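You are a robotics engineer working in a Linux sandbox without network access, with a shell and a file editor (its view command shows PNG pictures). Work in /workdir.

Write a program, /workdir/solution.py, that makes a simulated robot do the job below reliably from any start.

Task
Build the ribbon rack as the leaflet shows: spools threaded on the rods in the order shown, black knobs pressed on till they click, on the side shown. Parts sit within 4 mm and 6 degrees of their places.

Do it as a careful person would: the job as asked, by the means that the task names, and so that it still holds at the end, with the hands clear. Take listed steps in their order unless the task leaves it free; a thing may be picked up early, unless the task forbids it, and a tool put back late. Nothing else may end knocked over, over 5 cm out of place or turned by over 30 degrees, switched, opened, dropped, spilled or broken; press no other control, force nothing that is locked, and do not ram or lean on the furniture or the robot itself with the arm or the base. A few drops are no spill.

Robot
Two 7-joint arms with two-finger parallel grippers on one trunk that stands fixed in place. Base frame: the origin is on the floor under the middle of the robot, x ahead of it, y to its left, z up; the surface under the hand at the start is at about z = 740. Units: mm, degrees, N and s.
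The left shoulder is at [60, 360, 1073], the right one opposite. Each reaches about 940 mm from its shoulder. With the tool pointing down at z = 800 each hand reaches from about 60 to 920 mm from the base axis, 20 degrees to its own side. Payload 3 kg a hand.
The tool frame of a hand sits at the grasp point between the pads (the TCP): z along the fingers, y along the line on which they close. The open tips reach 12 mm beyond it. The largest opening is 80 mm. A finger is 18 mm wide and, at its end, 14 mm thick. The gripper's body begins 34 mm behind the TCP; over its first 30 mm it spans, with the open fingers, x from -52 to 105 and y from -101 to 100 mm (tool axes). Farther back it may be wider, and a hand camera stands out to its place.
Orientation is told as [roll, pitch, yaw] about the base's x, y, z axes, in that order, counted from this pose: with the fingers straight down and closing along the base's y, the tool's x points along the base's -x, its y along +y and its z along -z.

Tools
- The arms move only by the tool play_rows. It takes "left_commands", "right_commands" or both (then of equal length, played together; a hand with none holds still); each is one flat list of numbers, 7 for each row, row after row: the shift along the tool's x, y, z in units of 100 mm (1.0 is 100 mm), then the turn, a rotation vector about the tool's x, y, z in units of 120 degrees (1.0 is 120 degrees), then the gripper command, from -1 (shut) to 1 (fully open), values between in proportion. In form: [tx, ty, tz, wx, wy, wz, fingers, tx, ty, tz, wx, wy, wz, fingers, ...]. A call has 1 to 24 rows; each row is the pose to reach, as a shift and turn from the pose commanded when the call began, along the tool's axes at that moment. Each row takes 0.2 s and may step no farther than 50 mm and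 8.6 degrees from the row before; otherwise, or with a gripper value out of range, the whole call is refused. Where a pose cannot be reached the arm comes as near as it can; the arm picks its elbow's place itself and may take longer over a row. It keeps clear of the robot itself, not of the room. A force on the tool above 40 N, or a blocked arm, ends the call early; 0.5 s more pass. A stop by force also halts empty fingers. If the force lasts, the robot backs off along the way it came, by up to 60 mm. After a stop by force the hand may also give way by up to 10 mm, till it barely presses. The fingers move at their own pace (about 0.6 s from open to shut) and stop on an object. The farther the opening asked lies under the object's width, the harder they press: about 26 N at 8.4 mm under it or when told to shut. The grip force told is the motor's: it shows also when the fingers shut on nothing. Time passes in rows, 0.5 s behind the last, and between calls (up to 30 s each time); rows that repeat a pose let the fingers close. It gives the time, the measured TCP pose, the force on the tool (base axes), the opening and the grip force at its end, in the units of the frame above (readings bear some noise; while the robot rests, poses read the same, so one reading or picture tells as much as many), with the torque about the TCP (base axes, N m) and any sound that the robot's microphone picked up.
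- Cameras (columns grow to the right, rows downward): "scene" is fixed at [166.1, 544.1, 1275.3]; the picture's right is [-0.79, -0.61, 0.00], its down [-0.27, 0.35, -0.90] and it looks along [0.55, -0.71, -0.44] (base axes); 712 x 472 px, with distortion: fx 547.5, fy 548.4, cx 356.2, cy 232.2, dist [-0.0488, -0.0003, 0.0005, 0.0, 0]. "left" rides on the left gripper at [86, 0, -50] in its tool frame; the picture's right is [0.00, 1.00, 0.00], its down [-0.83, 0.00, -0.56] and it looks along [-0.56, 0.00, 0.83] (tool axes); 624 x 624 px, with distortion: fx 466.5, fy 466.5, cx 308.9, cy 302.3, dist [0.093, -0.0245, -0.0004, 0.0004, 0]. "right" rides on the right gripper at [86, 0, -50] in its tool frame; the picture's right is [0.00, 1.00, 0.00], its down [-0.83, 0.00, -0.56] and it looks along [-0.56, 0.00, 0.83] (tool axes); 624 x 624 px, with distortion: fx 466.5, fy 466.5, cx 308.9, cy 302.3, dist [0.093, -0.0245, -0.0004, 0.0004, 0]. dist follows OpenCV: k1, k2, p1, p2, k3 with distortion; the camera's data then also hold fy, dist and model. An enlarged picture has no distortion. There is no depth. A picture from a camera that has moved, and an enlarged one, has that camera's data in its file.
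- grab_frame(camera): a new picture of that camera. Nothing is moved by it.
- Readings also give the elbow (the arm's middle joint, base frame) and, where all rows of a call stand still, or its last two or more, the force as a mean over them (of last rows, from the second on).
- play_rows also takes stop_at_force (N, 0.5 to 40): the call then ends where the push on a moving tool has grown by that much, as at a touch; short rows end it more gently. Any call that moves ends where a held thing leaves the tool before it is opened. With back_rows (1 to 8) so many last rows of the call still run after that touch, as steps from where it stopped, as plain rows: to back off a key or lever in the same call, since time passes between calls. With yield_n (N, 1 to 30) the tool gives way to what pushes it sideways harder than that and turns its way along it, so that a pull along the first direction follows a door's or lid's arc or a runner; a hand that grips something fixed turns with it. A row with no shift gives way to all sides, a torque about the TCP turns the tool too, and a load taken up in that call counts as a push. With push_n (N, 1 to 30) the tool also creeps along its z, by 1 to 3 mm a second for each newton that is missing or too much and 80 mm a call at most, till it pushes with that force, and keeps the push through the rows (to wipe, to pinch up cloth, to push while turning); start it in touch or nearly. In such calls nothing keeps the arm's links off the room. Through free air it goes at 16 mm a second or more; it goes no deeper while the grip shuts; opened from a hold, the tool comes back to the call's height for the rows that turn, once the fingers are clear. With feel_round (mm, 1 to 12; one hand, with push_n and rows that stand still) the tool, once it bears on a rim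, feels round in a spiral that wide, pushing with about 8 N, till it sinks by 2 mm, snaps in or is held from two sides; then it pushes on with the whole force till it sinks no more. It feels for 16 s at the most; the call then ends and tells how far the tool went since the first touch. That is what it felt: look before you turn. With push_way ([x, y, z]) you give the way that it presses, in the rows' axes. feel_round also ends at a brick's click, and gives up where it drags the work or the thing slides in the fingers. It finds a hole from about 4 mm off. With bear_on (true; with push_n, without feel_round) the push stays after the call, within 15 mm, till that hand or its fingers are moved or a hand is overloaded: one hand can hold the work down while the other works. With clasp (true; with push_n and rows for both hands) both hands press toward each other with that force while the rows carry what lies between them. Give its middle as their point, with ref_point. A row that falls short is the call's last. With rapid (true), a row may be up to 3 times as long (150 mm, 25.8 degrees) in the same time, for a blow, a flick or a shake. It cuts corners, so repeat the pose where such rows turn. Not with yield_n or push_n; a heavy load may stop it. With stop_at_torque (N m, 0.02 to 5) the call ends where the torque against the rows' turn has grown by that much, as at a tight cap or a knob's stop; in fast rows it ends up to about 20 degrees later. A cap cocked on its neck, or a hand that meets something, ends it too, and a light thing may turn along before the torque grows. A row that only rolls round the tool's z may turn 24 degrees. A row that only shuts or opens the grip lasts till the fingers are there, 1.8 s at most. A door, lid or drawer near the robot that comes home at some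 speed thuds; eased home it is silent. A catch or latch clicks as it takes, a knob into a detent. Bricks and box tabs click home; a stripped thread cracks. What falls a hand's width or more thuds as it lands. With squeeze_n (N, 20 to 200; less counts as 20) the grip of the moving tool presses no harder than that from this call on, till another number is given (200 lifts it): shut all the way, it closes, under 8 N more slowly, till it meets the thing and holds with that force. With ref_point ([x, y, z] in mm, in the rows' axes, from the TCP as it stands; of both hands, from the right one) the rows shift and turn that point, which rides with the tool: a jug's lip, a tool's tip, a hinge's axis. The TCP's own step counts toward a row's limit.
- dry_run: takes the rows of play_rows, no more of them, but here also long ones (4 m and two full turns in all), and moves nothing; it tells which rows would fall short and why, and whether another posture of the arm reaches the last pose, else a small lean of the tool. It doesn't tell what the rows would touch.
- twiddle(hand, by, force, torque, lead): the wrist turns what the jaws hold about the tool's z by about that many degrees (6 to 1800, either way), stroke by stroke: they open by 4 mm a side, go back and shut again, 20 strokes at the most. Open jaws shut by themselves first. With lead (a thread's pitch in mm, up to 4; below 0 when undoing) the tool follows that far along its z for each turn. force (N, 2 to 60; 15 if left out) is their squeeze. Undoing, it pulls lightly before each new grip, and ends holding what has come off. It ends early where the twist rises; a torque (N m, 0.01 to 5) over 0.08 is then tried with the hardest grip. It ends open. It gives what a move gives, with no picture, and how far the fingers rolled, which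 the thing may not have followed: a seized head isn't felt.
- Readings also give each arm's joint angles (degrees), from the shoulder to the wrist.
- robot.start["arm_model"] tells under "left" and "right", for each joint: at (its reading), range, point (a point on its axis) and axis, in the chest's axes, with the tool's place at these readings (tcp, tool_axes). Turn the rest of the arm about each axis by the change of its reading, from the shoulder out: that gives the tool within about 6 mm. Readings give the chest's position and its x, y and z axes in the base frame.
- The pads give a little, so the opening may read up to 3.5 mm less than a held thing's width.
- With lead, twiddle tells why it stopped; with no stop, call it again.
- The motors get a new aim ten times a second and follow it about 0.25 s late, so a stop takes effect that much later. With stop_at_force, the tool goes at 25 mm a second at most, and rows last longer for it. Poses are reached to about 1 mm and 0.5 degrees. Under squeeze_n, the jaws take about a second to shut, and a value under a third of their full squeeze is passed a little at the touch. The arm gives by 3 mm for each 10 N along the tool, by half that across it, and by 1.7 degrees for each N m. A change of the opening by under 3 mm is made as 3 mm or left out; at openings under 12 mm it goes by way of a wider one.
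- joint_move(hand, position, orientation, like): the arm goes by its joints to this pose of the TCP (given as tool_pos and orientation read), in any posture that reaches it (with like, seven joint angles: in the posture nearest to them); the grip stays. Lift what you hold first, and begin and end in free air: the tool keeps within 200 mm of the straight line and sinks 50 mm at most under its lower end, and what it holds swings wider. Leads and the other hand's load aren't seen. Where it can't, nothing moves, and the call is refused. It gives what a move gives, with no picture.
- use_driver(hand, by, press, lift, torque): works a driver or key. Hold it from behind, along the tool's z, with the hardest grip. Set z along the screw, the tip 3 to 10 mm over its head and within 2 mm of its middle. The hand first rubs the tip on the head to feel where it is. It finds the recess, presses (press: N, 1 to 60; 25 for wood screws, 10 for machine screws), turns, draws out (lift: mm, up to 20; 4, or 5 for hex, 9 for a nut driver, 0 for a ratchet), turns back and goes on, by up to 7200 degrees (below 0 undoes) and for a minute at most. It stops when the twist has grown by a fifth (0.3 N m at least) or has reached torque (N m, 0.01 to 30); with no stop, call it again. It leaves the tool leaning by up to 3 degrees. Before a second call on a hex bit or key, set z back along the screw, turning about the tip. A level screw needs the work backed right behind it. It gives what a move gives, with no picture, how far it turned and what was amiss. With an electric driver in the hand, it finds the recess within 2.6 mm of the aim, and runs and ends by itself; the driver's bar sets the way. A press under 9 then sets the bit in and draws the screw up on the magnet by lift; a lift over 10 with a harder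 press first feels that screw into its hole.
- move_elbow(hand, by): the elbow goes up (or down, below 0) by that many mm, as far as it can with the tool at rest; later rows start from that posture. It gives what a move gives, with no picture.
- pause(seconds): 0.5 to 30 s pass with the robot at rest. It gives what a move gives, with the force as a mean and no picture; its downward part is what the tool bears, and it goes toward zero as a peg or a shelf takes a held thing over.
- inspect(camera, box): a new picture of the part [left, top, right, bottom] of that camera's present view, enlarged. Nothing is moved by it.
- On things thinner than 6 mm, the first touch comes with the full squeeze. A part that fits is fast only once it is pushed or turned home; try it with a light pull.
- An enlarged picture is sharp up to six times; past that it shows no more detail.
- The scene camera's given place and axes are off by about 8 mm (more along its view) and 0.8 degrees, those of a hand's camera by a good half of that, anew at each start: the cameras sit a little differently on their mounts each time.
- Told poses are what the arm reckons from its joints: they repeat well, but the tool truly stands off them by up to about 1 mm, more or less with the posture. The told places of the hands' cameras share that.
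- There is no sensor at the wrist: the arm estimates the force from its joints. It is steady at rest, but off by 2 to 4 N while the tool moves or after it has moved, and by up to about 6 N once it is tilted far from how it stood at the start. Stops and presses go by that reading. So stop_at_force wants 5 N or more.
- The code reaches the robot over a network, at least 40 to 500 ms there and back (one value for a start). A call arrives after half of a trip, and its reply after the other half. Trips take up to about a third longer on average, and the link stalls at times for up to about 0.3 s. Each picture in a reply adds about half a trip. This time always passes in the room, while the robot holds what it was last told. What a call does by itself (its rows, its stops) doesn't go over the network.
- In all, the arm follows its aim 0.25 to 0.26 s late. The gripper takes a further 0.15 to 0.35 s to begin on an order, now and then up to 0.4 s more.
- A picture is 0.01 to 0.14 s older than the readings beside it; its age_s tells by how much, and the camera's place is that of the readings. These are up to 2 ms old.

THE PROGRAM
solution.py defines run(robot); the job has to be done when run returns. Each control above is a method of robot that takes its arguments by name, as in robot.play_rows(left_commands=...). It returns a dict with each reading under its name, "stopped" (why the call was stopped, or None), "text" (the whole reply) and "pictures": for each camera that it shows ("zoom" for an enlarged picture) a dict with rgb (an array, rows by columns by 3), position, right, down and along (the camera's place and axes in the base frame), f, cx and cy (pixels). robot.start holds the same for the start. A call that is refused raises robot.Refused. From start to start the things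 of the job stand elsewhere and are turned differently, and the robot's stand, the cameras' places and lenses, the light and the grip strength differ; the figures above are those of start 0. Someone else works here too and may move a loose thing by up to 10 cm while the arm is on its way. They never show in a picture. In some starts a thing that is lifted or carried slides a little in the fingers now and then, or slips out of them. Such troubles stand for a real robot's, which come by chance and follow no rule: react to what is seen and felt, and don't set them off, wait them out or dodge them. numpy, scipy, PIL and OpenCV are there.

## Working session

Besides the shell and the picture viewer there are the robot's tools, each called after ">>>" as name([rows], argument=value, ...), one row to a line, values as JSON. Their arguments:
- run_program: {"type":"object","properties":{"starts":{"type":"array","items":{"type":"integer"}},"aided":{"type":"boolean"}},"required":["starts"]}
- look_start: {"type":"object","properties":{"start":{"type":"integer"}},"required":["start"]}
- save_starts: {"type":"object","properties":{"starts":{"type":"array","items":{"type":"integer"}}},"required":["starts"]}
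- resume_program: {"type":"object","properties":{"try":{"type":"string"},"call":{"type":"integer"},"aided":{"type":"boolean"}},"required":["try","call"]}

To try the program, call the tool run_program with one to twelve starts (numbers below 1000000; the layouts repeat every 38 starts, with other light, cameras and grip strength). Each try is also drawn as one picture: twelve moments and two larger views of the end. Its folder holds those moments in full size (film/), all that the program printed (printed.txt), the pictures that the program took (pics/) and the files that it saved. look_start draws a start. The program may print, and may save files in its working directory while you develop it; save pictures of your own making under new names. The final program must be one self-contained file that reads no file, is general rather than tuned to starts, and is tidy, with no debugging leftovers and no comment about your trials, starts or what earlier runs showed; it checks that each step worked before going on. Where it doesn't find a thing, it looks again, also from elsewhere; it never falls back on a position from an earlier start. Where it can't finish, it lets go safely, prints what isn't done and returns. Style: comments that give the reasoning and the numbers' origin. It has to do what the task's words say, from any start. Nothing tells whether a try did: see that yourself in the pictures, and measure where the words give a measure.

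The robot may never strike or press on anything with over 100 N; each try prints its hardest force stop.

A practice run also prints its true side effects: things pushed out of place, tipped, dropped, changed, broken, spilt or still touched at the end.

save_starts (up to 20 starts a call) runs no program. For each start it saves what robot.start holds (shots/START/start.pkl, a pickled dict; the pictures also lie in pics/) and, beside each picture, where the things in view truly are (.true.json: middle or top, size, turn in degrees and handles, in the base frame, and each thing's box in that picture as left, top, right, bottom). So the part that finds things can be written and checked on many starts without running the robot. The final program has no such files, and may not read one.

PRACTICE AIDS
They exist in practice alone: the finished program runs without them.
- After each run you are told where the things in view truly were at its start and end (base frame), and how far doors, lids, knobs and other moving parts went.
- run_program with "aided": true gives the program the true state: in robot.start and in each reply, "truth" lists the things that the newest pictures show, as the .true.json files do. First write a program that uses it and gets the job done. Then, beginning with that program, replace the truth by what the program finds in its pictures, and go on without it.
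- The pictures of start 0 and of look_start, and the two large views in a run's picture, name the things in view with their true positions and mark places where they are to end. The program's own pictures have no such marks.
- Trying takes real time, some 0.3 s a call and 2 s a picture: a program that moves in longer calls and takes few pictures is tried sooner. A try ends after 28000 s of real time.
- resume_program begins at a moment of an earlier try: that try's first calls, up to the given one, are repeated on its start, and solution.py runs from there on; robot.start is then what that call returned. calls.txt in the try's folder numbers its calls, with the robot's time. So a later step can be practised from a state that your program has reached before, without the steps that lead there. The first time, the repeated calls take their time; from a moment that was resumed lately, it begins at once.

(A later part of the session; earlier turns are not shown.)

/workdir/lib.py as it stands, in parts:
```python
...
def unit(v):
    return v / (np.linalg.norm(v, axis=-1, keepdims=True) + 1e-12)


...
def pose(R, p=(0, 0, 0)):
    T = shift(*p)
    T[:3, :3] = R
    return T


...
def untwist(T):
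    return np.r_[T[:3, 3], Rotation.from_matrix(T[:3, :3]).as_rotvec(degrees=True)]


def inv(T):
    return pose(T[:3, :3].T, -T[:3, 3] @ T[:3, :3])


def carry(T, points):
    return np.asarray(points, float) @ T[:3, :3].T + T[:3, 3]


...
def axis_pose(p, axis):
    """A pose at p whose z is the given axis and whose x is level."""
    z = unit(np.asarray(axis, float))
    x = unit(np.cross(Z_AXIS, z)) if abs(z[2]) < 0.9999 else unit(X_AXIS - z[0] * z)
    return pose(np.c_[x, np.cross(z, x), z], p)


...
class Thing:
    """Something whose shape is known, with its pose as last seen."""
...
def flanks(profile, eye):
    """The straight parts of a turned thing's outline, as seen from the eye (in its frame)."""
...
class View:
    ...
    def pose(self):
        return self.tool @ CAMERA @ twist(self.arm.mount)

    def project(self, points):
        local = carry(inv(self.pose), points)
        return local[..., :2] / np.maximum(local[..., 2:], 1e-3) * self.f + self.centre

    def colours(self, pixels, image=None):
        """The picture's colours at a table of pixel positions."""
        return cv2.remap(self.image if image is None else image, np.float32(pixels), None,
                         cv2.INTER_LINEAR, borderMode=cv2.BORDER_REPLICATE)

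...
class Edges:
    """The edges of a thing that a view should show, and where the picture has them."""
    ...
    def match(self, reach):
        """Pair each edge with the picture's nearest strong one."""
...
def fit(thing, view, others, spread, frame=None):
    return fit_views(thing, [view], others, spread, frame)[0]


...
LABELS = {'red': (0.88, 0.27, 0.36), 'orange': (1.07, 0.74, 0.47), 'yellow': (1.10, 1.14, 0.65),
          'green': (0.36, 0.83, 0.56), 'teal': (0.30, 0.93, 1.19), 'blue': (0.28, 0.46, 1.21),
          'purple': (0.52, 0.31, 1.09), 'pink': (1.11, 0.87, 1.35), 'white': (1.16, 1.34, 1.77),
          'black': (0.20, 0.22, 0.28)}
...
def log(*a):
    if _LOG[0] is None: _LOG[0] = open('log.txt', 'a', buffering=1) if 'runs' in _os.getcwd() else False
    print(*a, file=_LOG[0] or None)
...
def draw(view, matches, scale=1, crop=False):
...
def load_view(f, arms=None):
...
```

View /workdir/v/a.png

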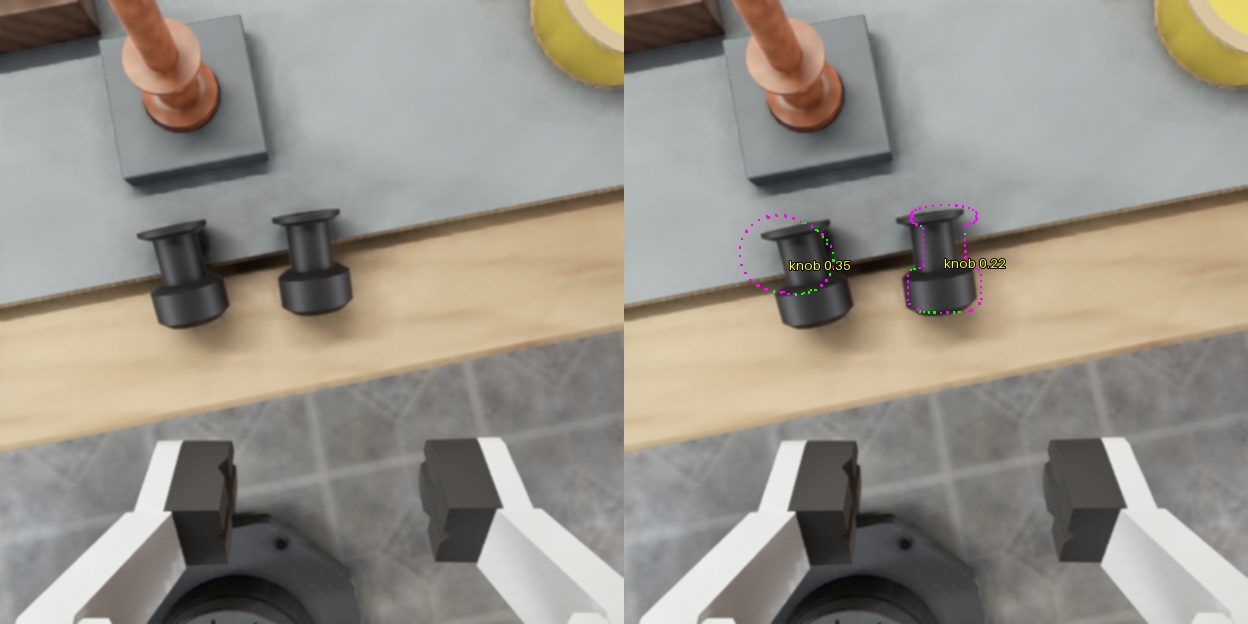

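```bash
cd /workdir; f(){ grep -vE "ratio|  view|swing|spot|peaks" runs/$1/log.txt | grep -B$3 -A$4 "$2" | sed -E 's/ +/ /g; s/support/s/; s/share/sh/; s/\[ ?-?[0-9]+( +-?[0-9]+){6}\]//; s/\{.stop_at_force.: [0-9.]+\}//; s/stopped.: .stopped in (row [0-9]+).*/\1/' | cut -c1-150; echo; }; f 025_start21 "TROUBLE the knob does not go" 42 14; f 025_start0 "TROUBLE the knob is not" 8 3;  f 025_start3 "TROUBLE the rail" 7 2; grep -h "ONTO" runs/025_start{0,12,21,3}/log.txt | awk '{printf "%s:%s ",$2,$NF}'
```

```text
 rows left [608.7 312. 803.6] err [ 0.5 -0.2 -0.3 0. -0. 0.1] F [1.1 0. 1.1] gap 39.5   
 confirm knob s 0.98 sh 1.0 True moved [-0.4 -0. 0.1 -0. 0. -0. ] at [608.2 298.8 760.8]
 rows left [608.1 306.9 763.4] err [ 0.2 0.1 0.2 0. -0. 0.1] F [ 0.5 -0.1 0.7] gap 39.5   
 fingers left 0 -> 22.8 grip 32.8 F [ 0.6 -0.1 0.6] 
 rows left [608.1 306.9 798.7] err [ 0.2 0.1 -0.1 0. -0. -0. ] F [ 1.1 -0.4 0.6] gap 22.6  
 hold knob s 0.96 sh 0.7 moved [-0.94 0.44 1.2 -0.01 2.4 -0.01]
 hold knob s 0.94 sh 0.7 moved [-0.1 0.01 0.1 0. 0.08 -0.02]
 confirm rod s 0.86 sh 0.09 True moved [ 0.3 -0.1 0.1 0. 0. -0. ] at [615.4 70.8 821.4]
 rows left [616.7 74.7 921.9] err [-0.1 0.1 -0.4 0.1 0.1 0.2] F [-1.3 -1.8 2.5] gap 22.6  
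 rows left [617.1 74.2 919.5] err [-14.6 0.8 -2.1 0.1 0.1 0.2] F [-1.4 -1.2 3. ] gap 22.6   {'row 4
ONTO knob [0 0 0] 12.8
 rows left [616.9 74.2 934.1] err [ 0.6 -0.2 0.2 0. 0. -0. ] F [-0.8 -1.8 2.2] gap 22.6  
 hold knob s 0.95 sh 0.7 moved [ 0.04 0.01 -0.03 0.01 0.14 -0.1 ]
 confirm rod s 0.0 sh 0.01 False moved [0. 0. 0. 0. 0. 0.] at [615.1 70.9 821.3]
 rows left [615.5 74.7 921.6] err [ 0.1 -0.9 0.2 -0.3 -0.1 -0.5] F [-0.9 -1.1 2.1] gap 22.6  
 rows left [616.1 74. 919.4] err [-14.6 0. -1.5 -0.3 -0.1 -0.5] F [-1.6 -1.4 3.1] gap 22.6   {'row 3
ONTO knob [0 0 0] 12.7
 rows left [616. 74.1 923.9] err [ 0.8 -0.1 0.1 0. -0. -0. ] F [-2. -1.9 2.1] gap 22.6  
 rows left [618.6 74.8 921.3] err [ 0.5 -0.6 -0.1 0.2 -0.2 0.1] F [-2.7 -1.3 1.8] gap 22.6  
 rows left [618.7 74.3 919.5] err [-14.7 -0.1 -1.7 0.2 -0.3 0.1] F [-2.6 -0.8 3.1] gap 22.6   {'row 3
ONTO knob [2.6 0. 0. ] 12.8
 rows left [618.9 74.4 924.4] err [ 0.3 0.1 -0.1 -0. 0.1 0. ] F [-2.4 -0.8 1.6] gap 22.6  
 rows left [618.1 77.3 921.4] err [ 0.4 0. -0.8 0.2 0.3 0.2] F [-2. -1.5 1.2] gap 22.6  
 rows left [618.1 77.1 919.6] err [-14.7 0.2 -2.6 0.2 0.2 0.2] F [-2.1 -1.7 3. ] gap 22.6   {'row 4
ONTO knob [1.3 2.3 0. ] 12.9
 rows left [618.2 77.1 924.2] err [ 0.5 0.1 0. 0. 0.1 -0. ] F [-1.6 -2.3 1.9] gap 22.6  
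 rows left [614.8 76.4 921.5] err [ 0.2 -0.1 0.4 -0.3 0.2 0.1] F [-2.1 -1.4 1.5] gap 22.6  
 rows left [614.9 76.8 919.5] err [-14.6 -0.2 -2. -0.3 0.2 0.1] F [-2.4 -1.9 2.4] gap 22.6   {'row 4
ONTO knob [-1.3 2.3 0. ] 12.8
 rows left [614.8 76.8 924.3] err [ 0.4 -0.1 0.1 0. 0. -0. ] F [-1.4 -1.6 0.9] gap 22.6  
 rows left [614.2 74.6 921.8] err [-0. 0.2 -0.4 0.3 -0.2 -0.4] F [-1.7 -2.2 1. ] gap 22.6  
 rows left [614.5 74.2 919.4] err [-14.5 0.8 -2.1 0.3 -0.2 -0.2] F [-0.9 -2.2 2.2] gap 22.6   {'row 4
ONTO knob [-2.6 0. 0. ] 12.7
 rows left [613.7 74.6 924.5] err [ 0.2 -0.9 0.1 0. 0. -0. ] F [-0.5 -2.1 1.3] gap 22.6  
 rows left [614.1 72.4 921.7] err [-0. -1. 0.2 -0.3 -0.2 -0.3] F [-2.1 -1.9 0.6] gap 22.6  
 rows left [614.2 72.5 919.1] err [-14.3 -0.9 -1.8 -0.3 -0.2 -0.1] F [-1.9 -1.6 1. ] gap 22.6   {'row 4
ONTO knob [-1.3 -2.3 0. ] 12.4
 rows left [614.4 72.5 924.3] err [ 0.4 0.2 -0. 0. 0.1 0. ] F [-1.8 -1.5 0.7] gap 22.6  
 rows left [617.5 71.9 921.8] err [-0.1 -0.1 0.3 0.3 0.3 0.1] F [-2.1 -1.7 1.2] gap 22.6  
 rows left [617.8 71.4 919.3] err [-14.5 0.5 -1.3 0.3 0.3 0.1] F [-2.2 -1.8 2.6] gap 22.6   {'row 3
ONTO knob [ 1.3 -2.3 0. ] 12.5
 rows left [618. 72.8 924.5] err [ 0.4 -0.5 -1.3 -0. 0.1 0. ] F [-2.2 -1. 1.3] gap 22.6  
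TROUBLE the knob does not go on the rod
 rows left [618.4 73.3 939.4] err [ 0.3 0.2 -1. 0.1 0.1 -0. ] F [-2.1 -1.3 0.6] gap 22.6   
 hold knob s 0.96 sh 0.7 moved [-0.01 0. -0.02 0. -0.05 -0.03]
 confirm rod s 0.86 sh 0.08 True moved [ 0.4 -0.4 -0.1 0.1 0. 0. ] at [615.5 70.4 821.2]
 rows left [616.8 74.4 921.6] err [ 0.1 0.3 -0.2 0.1 -0.2 -0.1] F [-1.9 -0.6 1.5] gap 22.6  
 rows left [616.7 73.6 919.3] err [-14.5 0.8 -1.4 0.1 -0.2 -0.1] F [-2.4 0.3 1.7] gap 22.6   {'row 4
ONTO knob [0 0 0] 12.6
 rows left [616. 74.3 934.4] err [ 0.3 -1. -0.2 0. 0. -0.1] F [-2.2 -0.5 1.8] gap 22.6  
 hold knob s 0.94 sh 0.7 moved [ 0.03 0. -0.02 0.01 0.06 -0.06]
 confirm rod s 0.0 sh 0.0 False moved [0. 0. 0. 0. 0. 0.] at [615.1 70.9 821.3]
 rows left [616.1 75.3 921.5] err [ 0.3 -0.7 -0.7 0.1 0.3 0. ] F [-2.3 -0.7 2.5] gap 22.6  
 rows left [616.6 74.6 919.3] err [-14.4 0.2 -2.2 -0. 0.3 -0. ] F [-2. -1.1 3.2] gap 22.6   {'row 3
ONTO knob [0 0 0] 12.5
 rows left [616.5 74.9 924.8] err [-0. -0.2 -0.2 0.1 0. -0. ] F [-1.5 -1. 2. ] gap 22.6  
 rows left [618.7 74.7 921.8] err [-0. -0.4 -0.2 0.1 -0.2 -0.1] F [-2.1 -0.8 2.3] gap 22.6  

 rows right [ 770.5 -400.4 766. ] err [ 0.1 -0.5 -0.1 -0. 0.2 0.1] F [0.1 0. 1.8] gap 22.8   
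 fingers right 31 -> 30.6 grip 0.0 F [0.1 0. 2. ] 
 rows right [ 790.1 -400.3 838.5] err [-0.1 -0.4 -0.2 -0. 0.2 0.1] F [ 0.9 -0.5 0.4] gap 30.6  
 confirm knob s 0.94 sh 1.0 True moved [ 0.1 -0. 0.5 -0. 0.1 -0. ] at [ 761.8 -399.9 760.8]
aside knob 10 5.0
pick knob right cost 5.0 [ 0. 6. 5. 47. -47. 81.] 40 tool z [-0.34 -0.32 -0.89] t 111.3
 fingers right 40 -> 39.8 grip 0.0 F [ 2.4 -0.3 1.8] 
 confirm knob s 0.01 sh 1.0 False moved [-0.5 0.2 4.4 0. -0.8 0. ] at [ 606.8 -203.1 760.8]
TROUBLE the knob is not where it was
later green 0.6
later orange 0.2
later yellow 0.2

costs [25.5, 2.38]
pick rail right cost 2.4 [-12. 0. 16. 0. 166. 0.] 28 tool z [ 0.24 -0.01 -0.97] t 116.5
 fingers right 28 -> 28.1 grip 0.1 F [ 0.8 -0.9 -0.4] 
 confirm rail s 0.85 sh 1.0 True moved [ 0.5 -0. 0. -0. 0. 0.1] at [ 835.3 -290. 759. ]
 rows right [ 813.1 -288.8 803.1] err [ 0.7 -0. 0.4 0.1 -0. -0. ] F [-0.2 -0.8 -0.6] gap 28.1   
 confirm rail s 0.39 sh 1.0 False moved [-3.4 -2.1 0. -0. -0.1 -1. ] at [ 831.8 -291.9 759. ]
 found rail [ -21.5 -209.8 10. ] x [ 1. -0.07 0. ] z [-0. -0. 1.]
TROUBLE the rail is not where it was
costs [25.5, 6.76]
pick rail right cost 6.8 [ -28. 0. 17. -0. -150. -0.] 28 tool z [ 0.5 -0.03 -0.87] t 196.4
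 confirm rail s 0.99 sh 0.78 True moved [ 8.8 1.8 -0. 0. -0. 0.7] at [ 765.7 -300.6 759. ]
 confirm red s 0.98 sh 0.85 True moved [-0.6 -0.7 -0. 0. 0. -0.2] at [ 761.7 -349. 759. ]
TROUBLE the rail does not lie as it seemed to
costs [25.67, 10.87]
aside rail 10 13.94

blue:-0.0 purple:0.4 pink:0.2 white:-0.3 black:0.3 knob:3.0 red:0.3 orange:0.6 yellow:0.5 green:1.2 teal:0.5 knob:11.6 knob:1.7 blue:0.2 purple:0.2 pink:0.6 white:-0.4 black:0.2 knob:3.1 blue:0.7 purple:0.2 pink:-0.5 white:0.2 black:0.0 knob:12.8 knob:12.7 knob:12.8 knob:12.9 knob:12.8 knob:12.7 knob:12.4 knob:12.5 knob:12.6 knob:12.5 knob:12.7 knob:12.7 knob:12.8 knob:12.6 knob:2.9 red:0.1 orange:-0.4 yellow:0.1 green:-0.3 teal:32.7 teal:33.1 teal:33.1 teal:-0.3 knob:2.8 blue:41.9 blue:42.2 blue:42.2 blue:41.9 blue:-0.1 purple:-0.2 pink:-0.0 white:0.2 black:-0.2 
```

```bash
cd /workdir; cat > h1.py <<'E'
"""index of hold views: (run, view, name, first?, support, moved)"""
import re,glob
def holds(pat):
    for f in sorted(glob.glob(pat+'/log.txt')):
        v=None; first=False; seen=None
        for l in open(f):
            m=re.match(r'  view (v\d+)',l)
            if m: v=m[1]
            if l.startswith('pick'): first=True
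            m=re.match(r'   hold (.*) support (\S+) share (\S+) moved \[(.*)\]',l)
            if m and seen!=v:
                seen=v; yield f[:-7]+v+'.pkl',m[1],first,float(m[2]),[float(x) for x in m[4].split()]; first=False
E
python - <<'E'
from lib import *
from h1 import holds
from PIL import Image
H=list(holds('runs/02[45]_*'))
for kind in ('knob','spool'):
    M=np.array([h[4] for h in H if h[2] and (h[1]==kind or kind=='spool' and h[1] in LABELS)])
    ray=M[:,[0,2]]@[-.82,.57]; perp=M[:,[0,2]]@[.57,.82]
    print(kind,len(M),'ray',np.sort(ray).round(1).tolist() if kind=='knob' else np.percentile(ray,[0,5,25,50,75,90,95,100]),'\n perp',np.percentile(perp,[0,5,25,50,75,95,100]),'tilt',np.percentile(M[:,4],[0,10,25,50,75,90,100]))
ims=[]
for f,name,first,s,m in H:
    if name in LABELS and m[0]<-2.5 and len(ims)<6:
        print(f,name,first,s,m)
        v=load_view(f); k,n,P=v.raw['held']; t=Thing(k,v.tool@P,n)
        e=Edges(v,t,[]); e.match(3); a=draw(v,[e],1,True).resize((400,400)); e=fit(t,v,[],(2, 0.7, 2, 0.5, 2, 0.5),v.tool); ims.append(np.vstack([a,draw(v,[e],1,True).resize((400,400))]))
Image.fromarray(np.hstack(ims[:4])).save('v/a.png')
E
```

```text
knob 15 ray [0.1, 0.6, 0.7, 1.2, 1.2, 1.3, 1.3, 1.3, 1.3, 1.4, 1.5, 1.5, 1.6, 1.8, 2.1] 
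 perp [-0.19 -0.19 -0.05  0.26  0.38  0.49  0.58] tilt [-0.17  1.02  2.19  2.27  2.46  2.65  2.76]
spool 69 ray [-0.87 -0.38  0.01  0.29  0.7   0.91  1.42  5.05] 
 perp [-1.01 -0.43 -0.17 -0.03  0.15  0.32  1.63] tilt [-0.55 -0.29 -0.15 -0.05  0.03  0.12  2.47]
runs/024_start6/v044.pkl blue True 0.95 [-3.61, -0.01, 2.08, -0.08, -0.36, 0.03]
runs/024_start7/v040.pkl blue False 0.93 [-3.51, -0.07, 2.15, -0.01, -0.54, 0.0]
runs/025_start21/v112.pkl teal True 0.99 [-4.38, 0.45, 2.55, -0.01, -0.55, 0.0]
runs/025_start3/v048.pkl blue True 0.94 [-3.23, 0.37, 1.88, 0.08, -0.36, -0.03]
```

View /workdir/v/a.png

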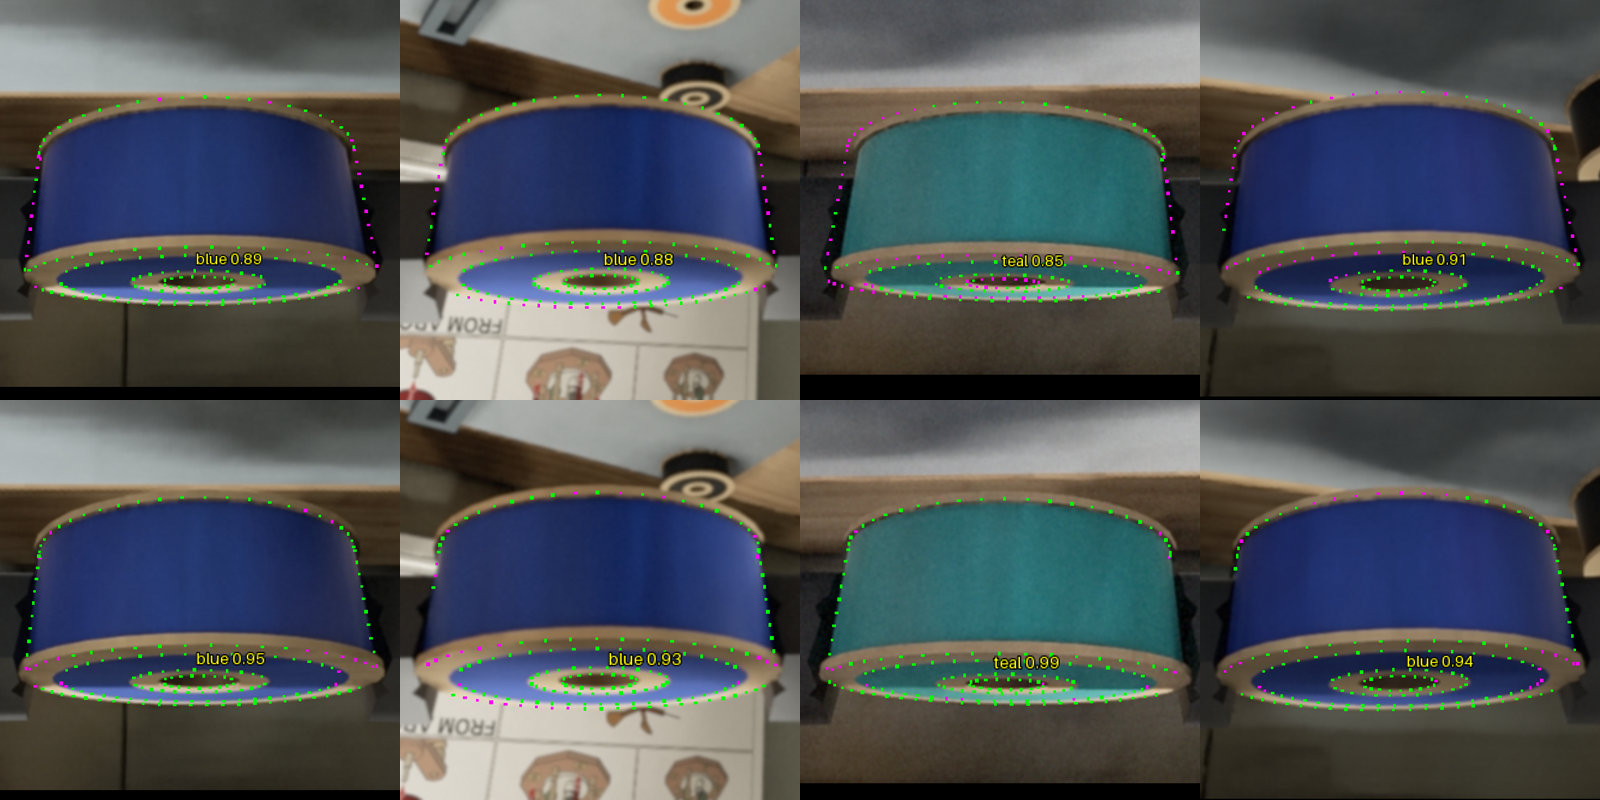

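```bash
cd /workdir; cat > h2.py <<'E'
from lib import *
import lib
from h1 import holds
from PIL import Image
H=list(holds('runs/02[45]_*'))
def prof(v,T,pts,dirs,outw,reach=1.6):
    """mean contrast profile vs offset (mm) along outw (thing frame)"""
    offs=np.arange(-reach,reach+.01,.1); W=carry(T,pts); O=outw@T[:3,:3].T
    px=v.project(W[:,None]+O[:,None]*offs[None,:,None]); c=np.log(v.colours(px)+20)
    g=np.linalg.norm(c[:,2:]-c[:,:-2],axis=2); return offs[1:-1],g
def peak(o,g):
    m=g.mean(0); k=m.argmax(); w=np.maximum(m-m.max()*.6,0); return (o*w).sum()/w.sum()
res={}
for f,name,first,s,m in H:
    if not first: continue
    v=load_view(f); k,n,P=v.raw['held']
    if k not in('spool','knob'): continue
    t=Thing(k,v.tool@P,n); eye=v.pose[:3,3]
    fr=axis_pose(t.middle,t.middle-eye); x=np.cross(v.tool[:3,1],fr[:3,2]); fr[:3,0]=unit(x); fr[:3,1]=np.cross(fr[:3,2],fr[:3,0])
    e=fit(t,v,[],(1.5,.7,.02,.3,3 if k=='knob' else .5,.3),fr)
    E=carry(inv(t.at),eye)
    segs={'spool':{'ribbon':[(27,-3),(27,8)]},'knob':{'head':[(12,3.5),(12,11.5)],'neck':[(7,18),(7,27)]}}[k]
    for nm,p in segs.items():
        pts,d=flanks(p,E); n2=len(pts)//2; out=unit(pts*[1,1,0])
        o,g=prof(v,t.at,pts,d,out); res.setdefault(nm,[]).append(p[0][0]+(peak(o,g[:n2])+peak(o,g[n2:]))/2)
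    a0=np.arctan2(E[1],E[0])
    if k=='spool':
        a=a0+np.linspace(-.6,.6,30)
        for z in (8.4,-8.4):
            o,g=prof(v,t.at,np.c_[28*np.cos(a),28*np.sin(a),np.full(30,z)],None,np.tile([0,0,1.],(30,1)),1.0); res.setdefault(f'z{z}',[]).append(z+peak(o,g))
    else:
        res.setdefault('tilt',[]).append(untwist(t.place@inv(v.tool@P))[3:]@v.tool[:3,1])
        for nm,(r,z,half) in {'flange r':(11,31.3,0)}.items():
            a=a0+np.r_[np.linspace(1.3,1.6,8),-np.linspace(1.3,1.6,8)]; pts=np.c_[r*np.cos(a),r*np.sin(a),np.full(16,z)]
            o,g=prof(v,t.at,pts,None,unit(pts*[1,1,0])); res.setdefault(nm,[]).append(r+(peak(o,g[:8])+peak(o,g[8:]))/2)
for k,x in res.items(): print(k,len(x),np.percentile(x,[10,25,50,75,90]))
ims=[]
for f,name,first,s,m in [h for h in H if h[1]=='knob' and h[2]][3:11:2]:
    v=load_view(f); k,n,P=v.raw['held']; t=Thing(k,v.tool@P,n)
    e=Edges(v,t,[]); e.match(3); a=draw(v,[e],3,True).resize((400,400)); e=fit(t,v,[],(2, 0.7, 2, 0.5, 2, 0.5),v.tool); ims.append(np.vstack([a,draw(v,[e],3,True).resize((400,400))]))
Image.fromarray(np.hstack(ims[:4])).save('v/a.png')
E
python h2.py
```

```text
head 15 [12.24 12.32 12.43 12.54 12.66]
neck 15 [6.84 6.87 6.93 7.54 7.84]
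tilt 15 [-0.14  1.74  2.15  3.17  3.65]
flange r 15 [10.73 10.8  10.88 10.95 10.98]
ribbon 69 [26.82 26.99 27.14 27.23 27.33]
z8.4 69 [8.52 8.54 8.6  8.66 8.75]
z-8.4 69 [-8.69 -8.54 -8.33 -7.88 -7.63]
```

View /workdir/v/a.png

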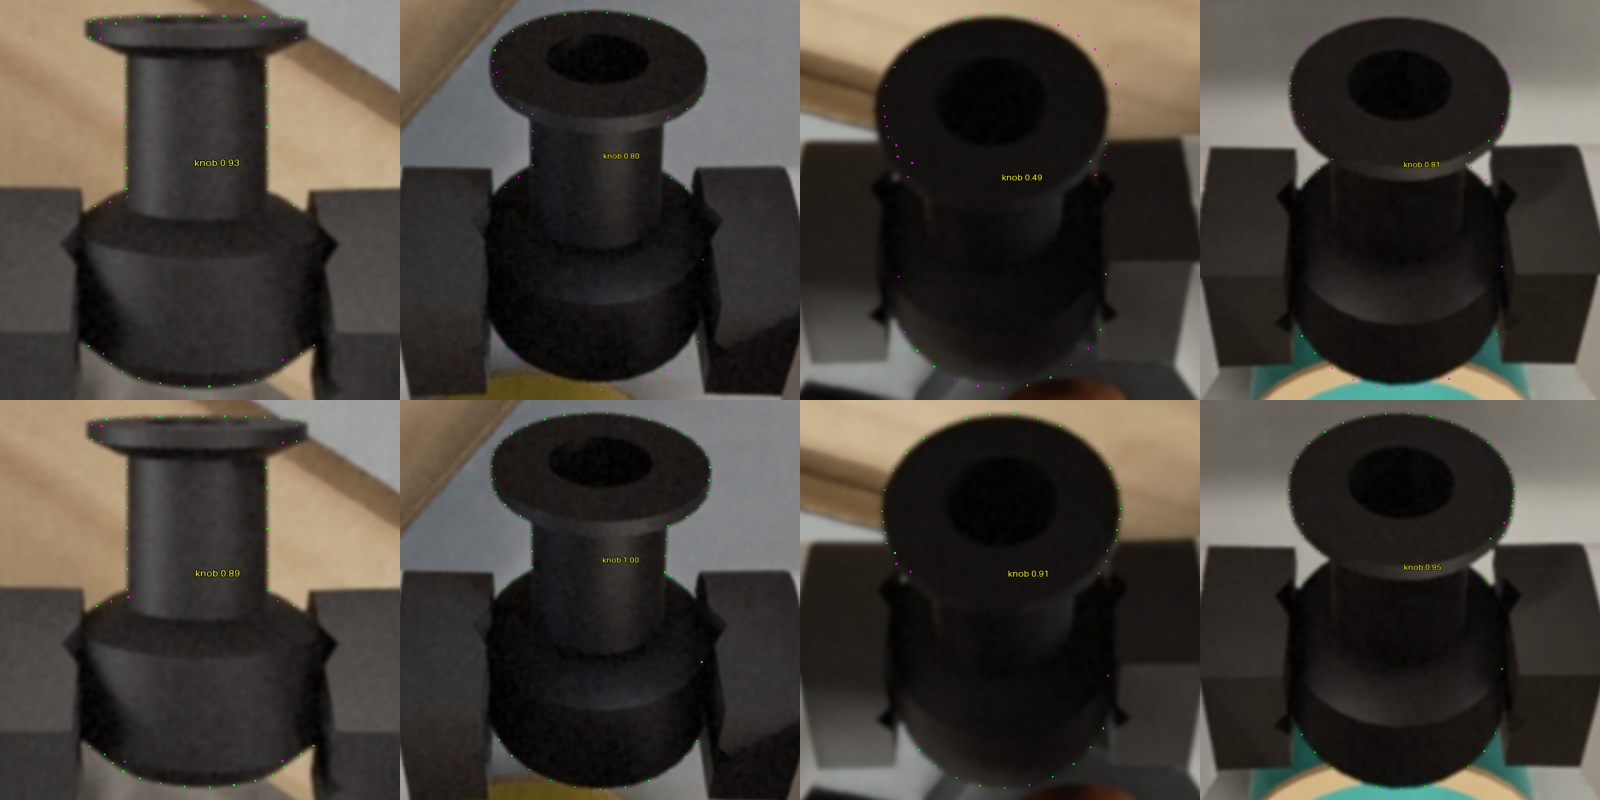

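```bash
cd /workdir && ls && wc -l src/* && cat build.py sub.py
```

```text
__pycache__
base.py
build.py
c1.py
cal6_0.npy
cal6_1.npy
dims.py
f1.py
f2.py
f3.py
g1.py
h1.py
h2.py
kin.py
ks.py
lg.sh
lib.py
m1.py
m2.py
off.py
pics
plot.py
q1.py
q2.py
q3.py
room.py
runs
sheet.py
shots
solution.py
src
src_bak4
src_bak5
st.py
start0
sub.py
t1.py
t2.py
t3.py
t4.py
tab.py
v
vis0.py
vs.py
why.py
x1.py
x2.py
x3.py
x30.py
x31.py
x4.py
x5.py
x6.py
x7.py
    85 src/dev.py
   187 src/p1_geometry.py
   175 src/p2_kit.py
   289 src/p3_arm.py
   425 src/p4_vision.py
   188 src/p5_ways.py
   374 src/p6_stock.py
   553 src/p7_handling.py
   339 src/p8_steps.py
  2615 total
import sys,glob,re
mode=sys.argv[1] if len(sys.argv)>1 else 'dev'
src=''.join(open(f).read() for f in sorted(glob.glob('/workdir/src/p*.py')))
dev=src+'\n'+open('/workdir/src/dev.py').read()
open('/workdir/lib.py','w').write(dev)
if mode=='final':
    out=''.join(l for l in src.splitlines(True) if not l.rstrip().endswith('#DBG')).rstrip()+'\n'
elif mode=='lib': sys.exit()
else: out=dev+''.join('\n'+open(f).read() for f in sys.argv[2:])
open('/workdir/solution.py','w').write(out)
def sub(f,a,b,n=1):
    import glob
    if not f.endswith('.py'): f=glob.glob(f'/workdir/src/{f}*.py')[0]
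    s=open(f).read(); assert s.count(a)>=1,(f,a); open(f,'w').write(s.replace(a,b) if n==0 else s.replace(a,b,n))
def between(f,a,b,new):
    import glob
    if not f.endswith('.py'): f=glob.glob(f'/workdir/src/{f}*.py')[0]
    s=open(f).read(); i=s.index(a); j=s.index(b,i); open(f,'w').write(s[:i]+new+s[j:])
```

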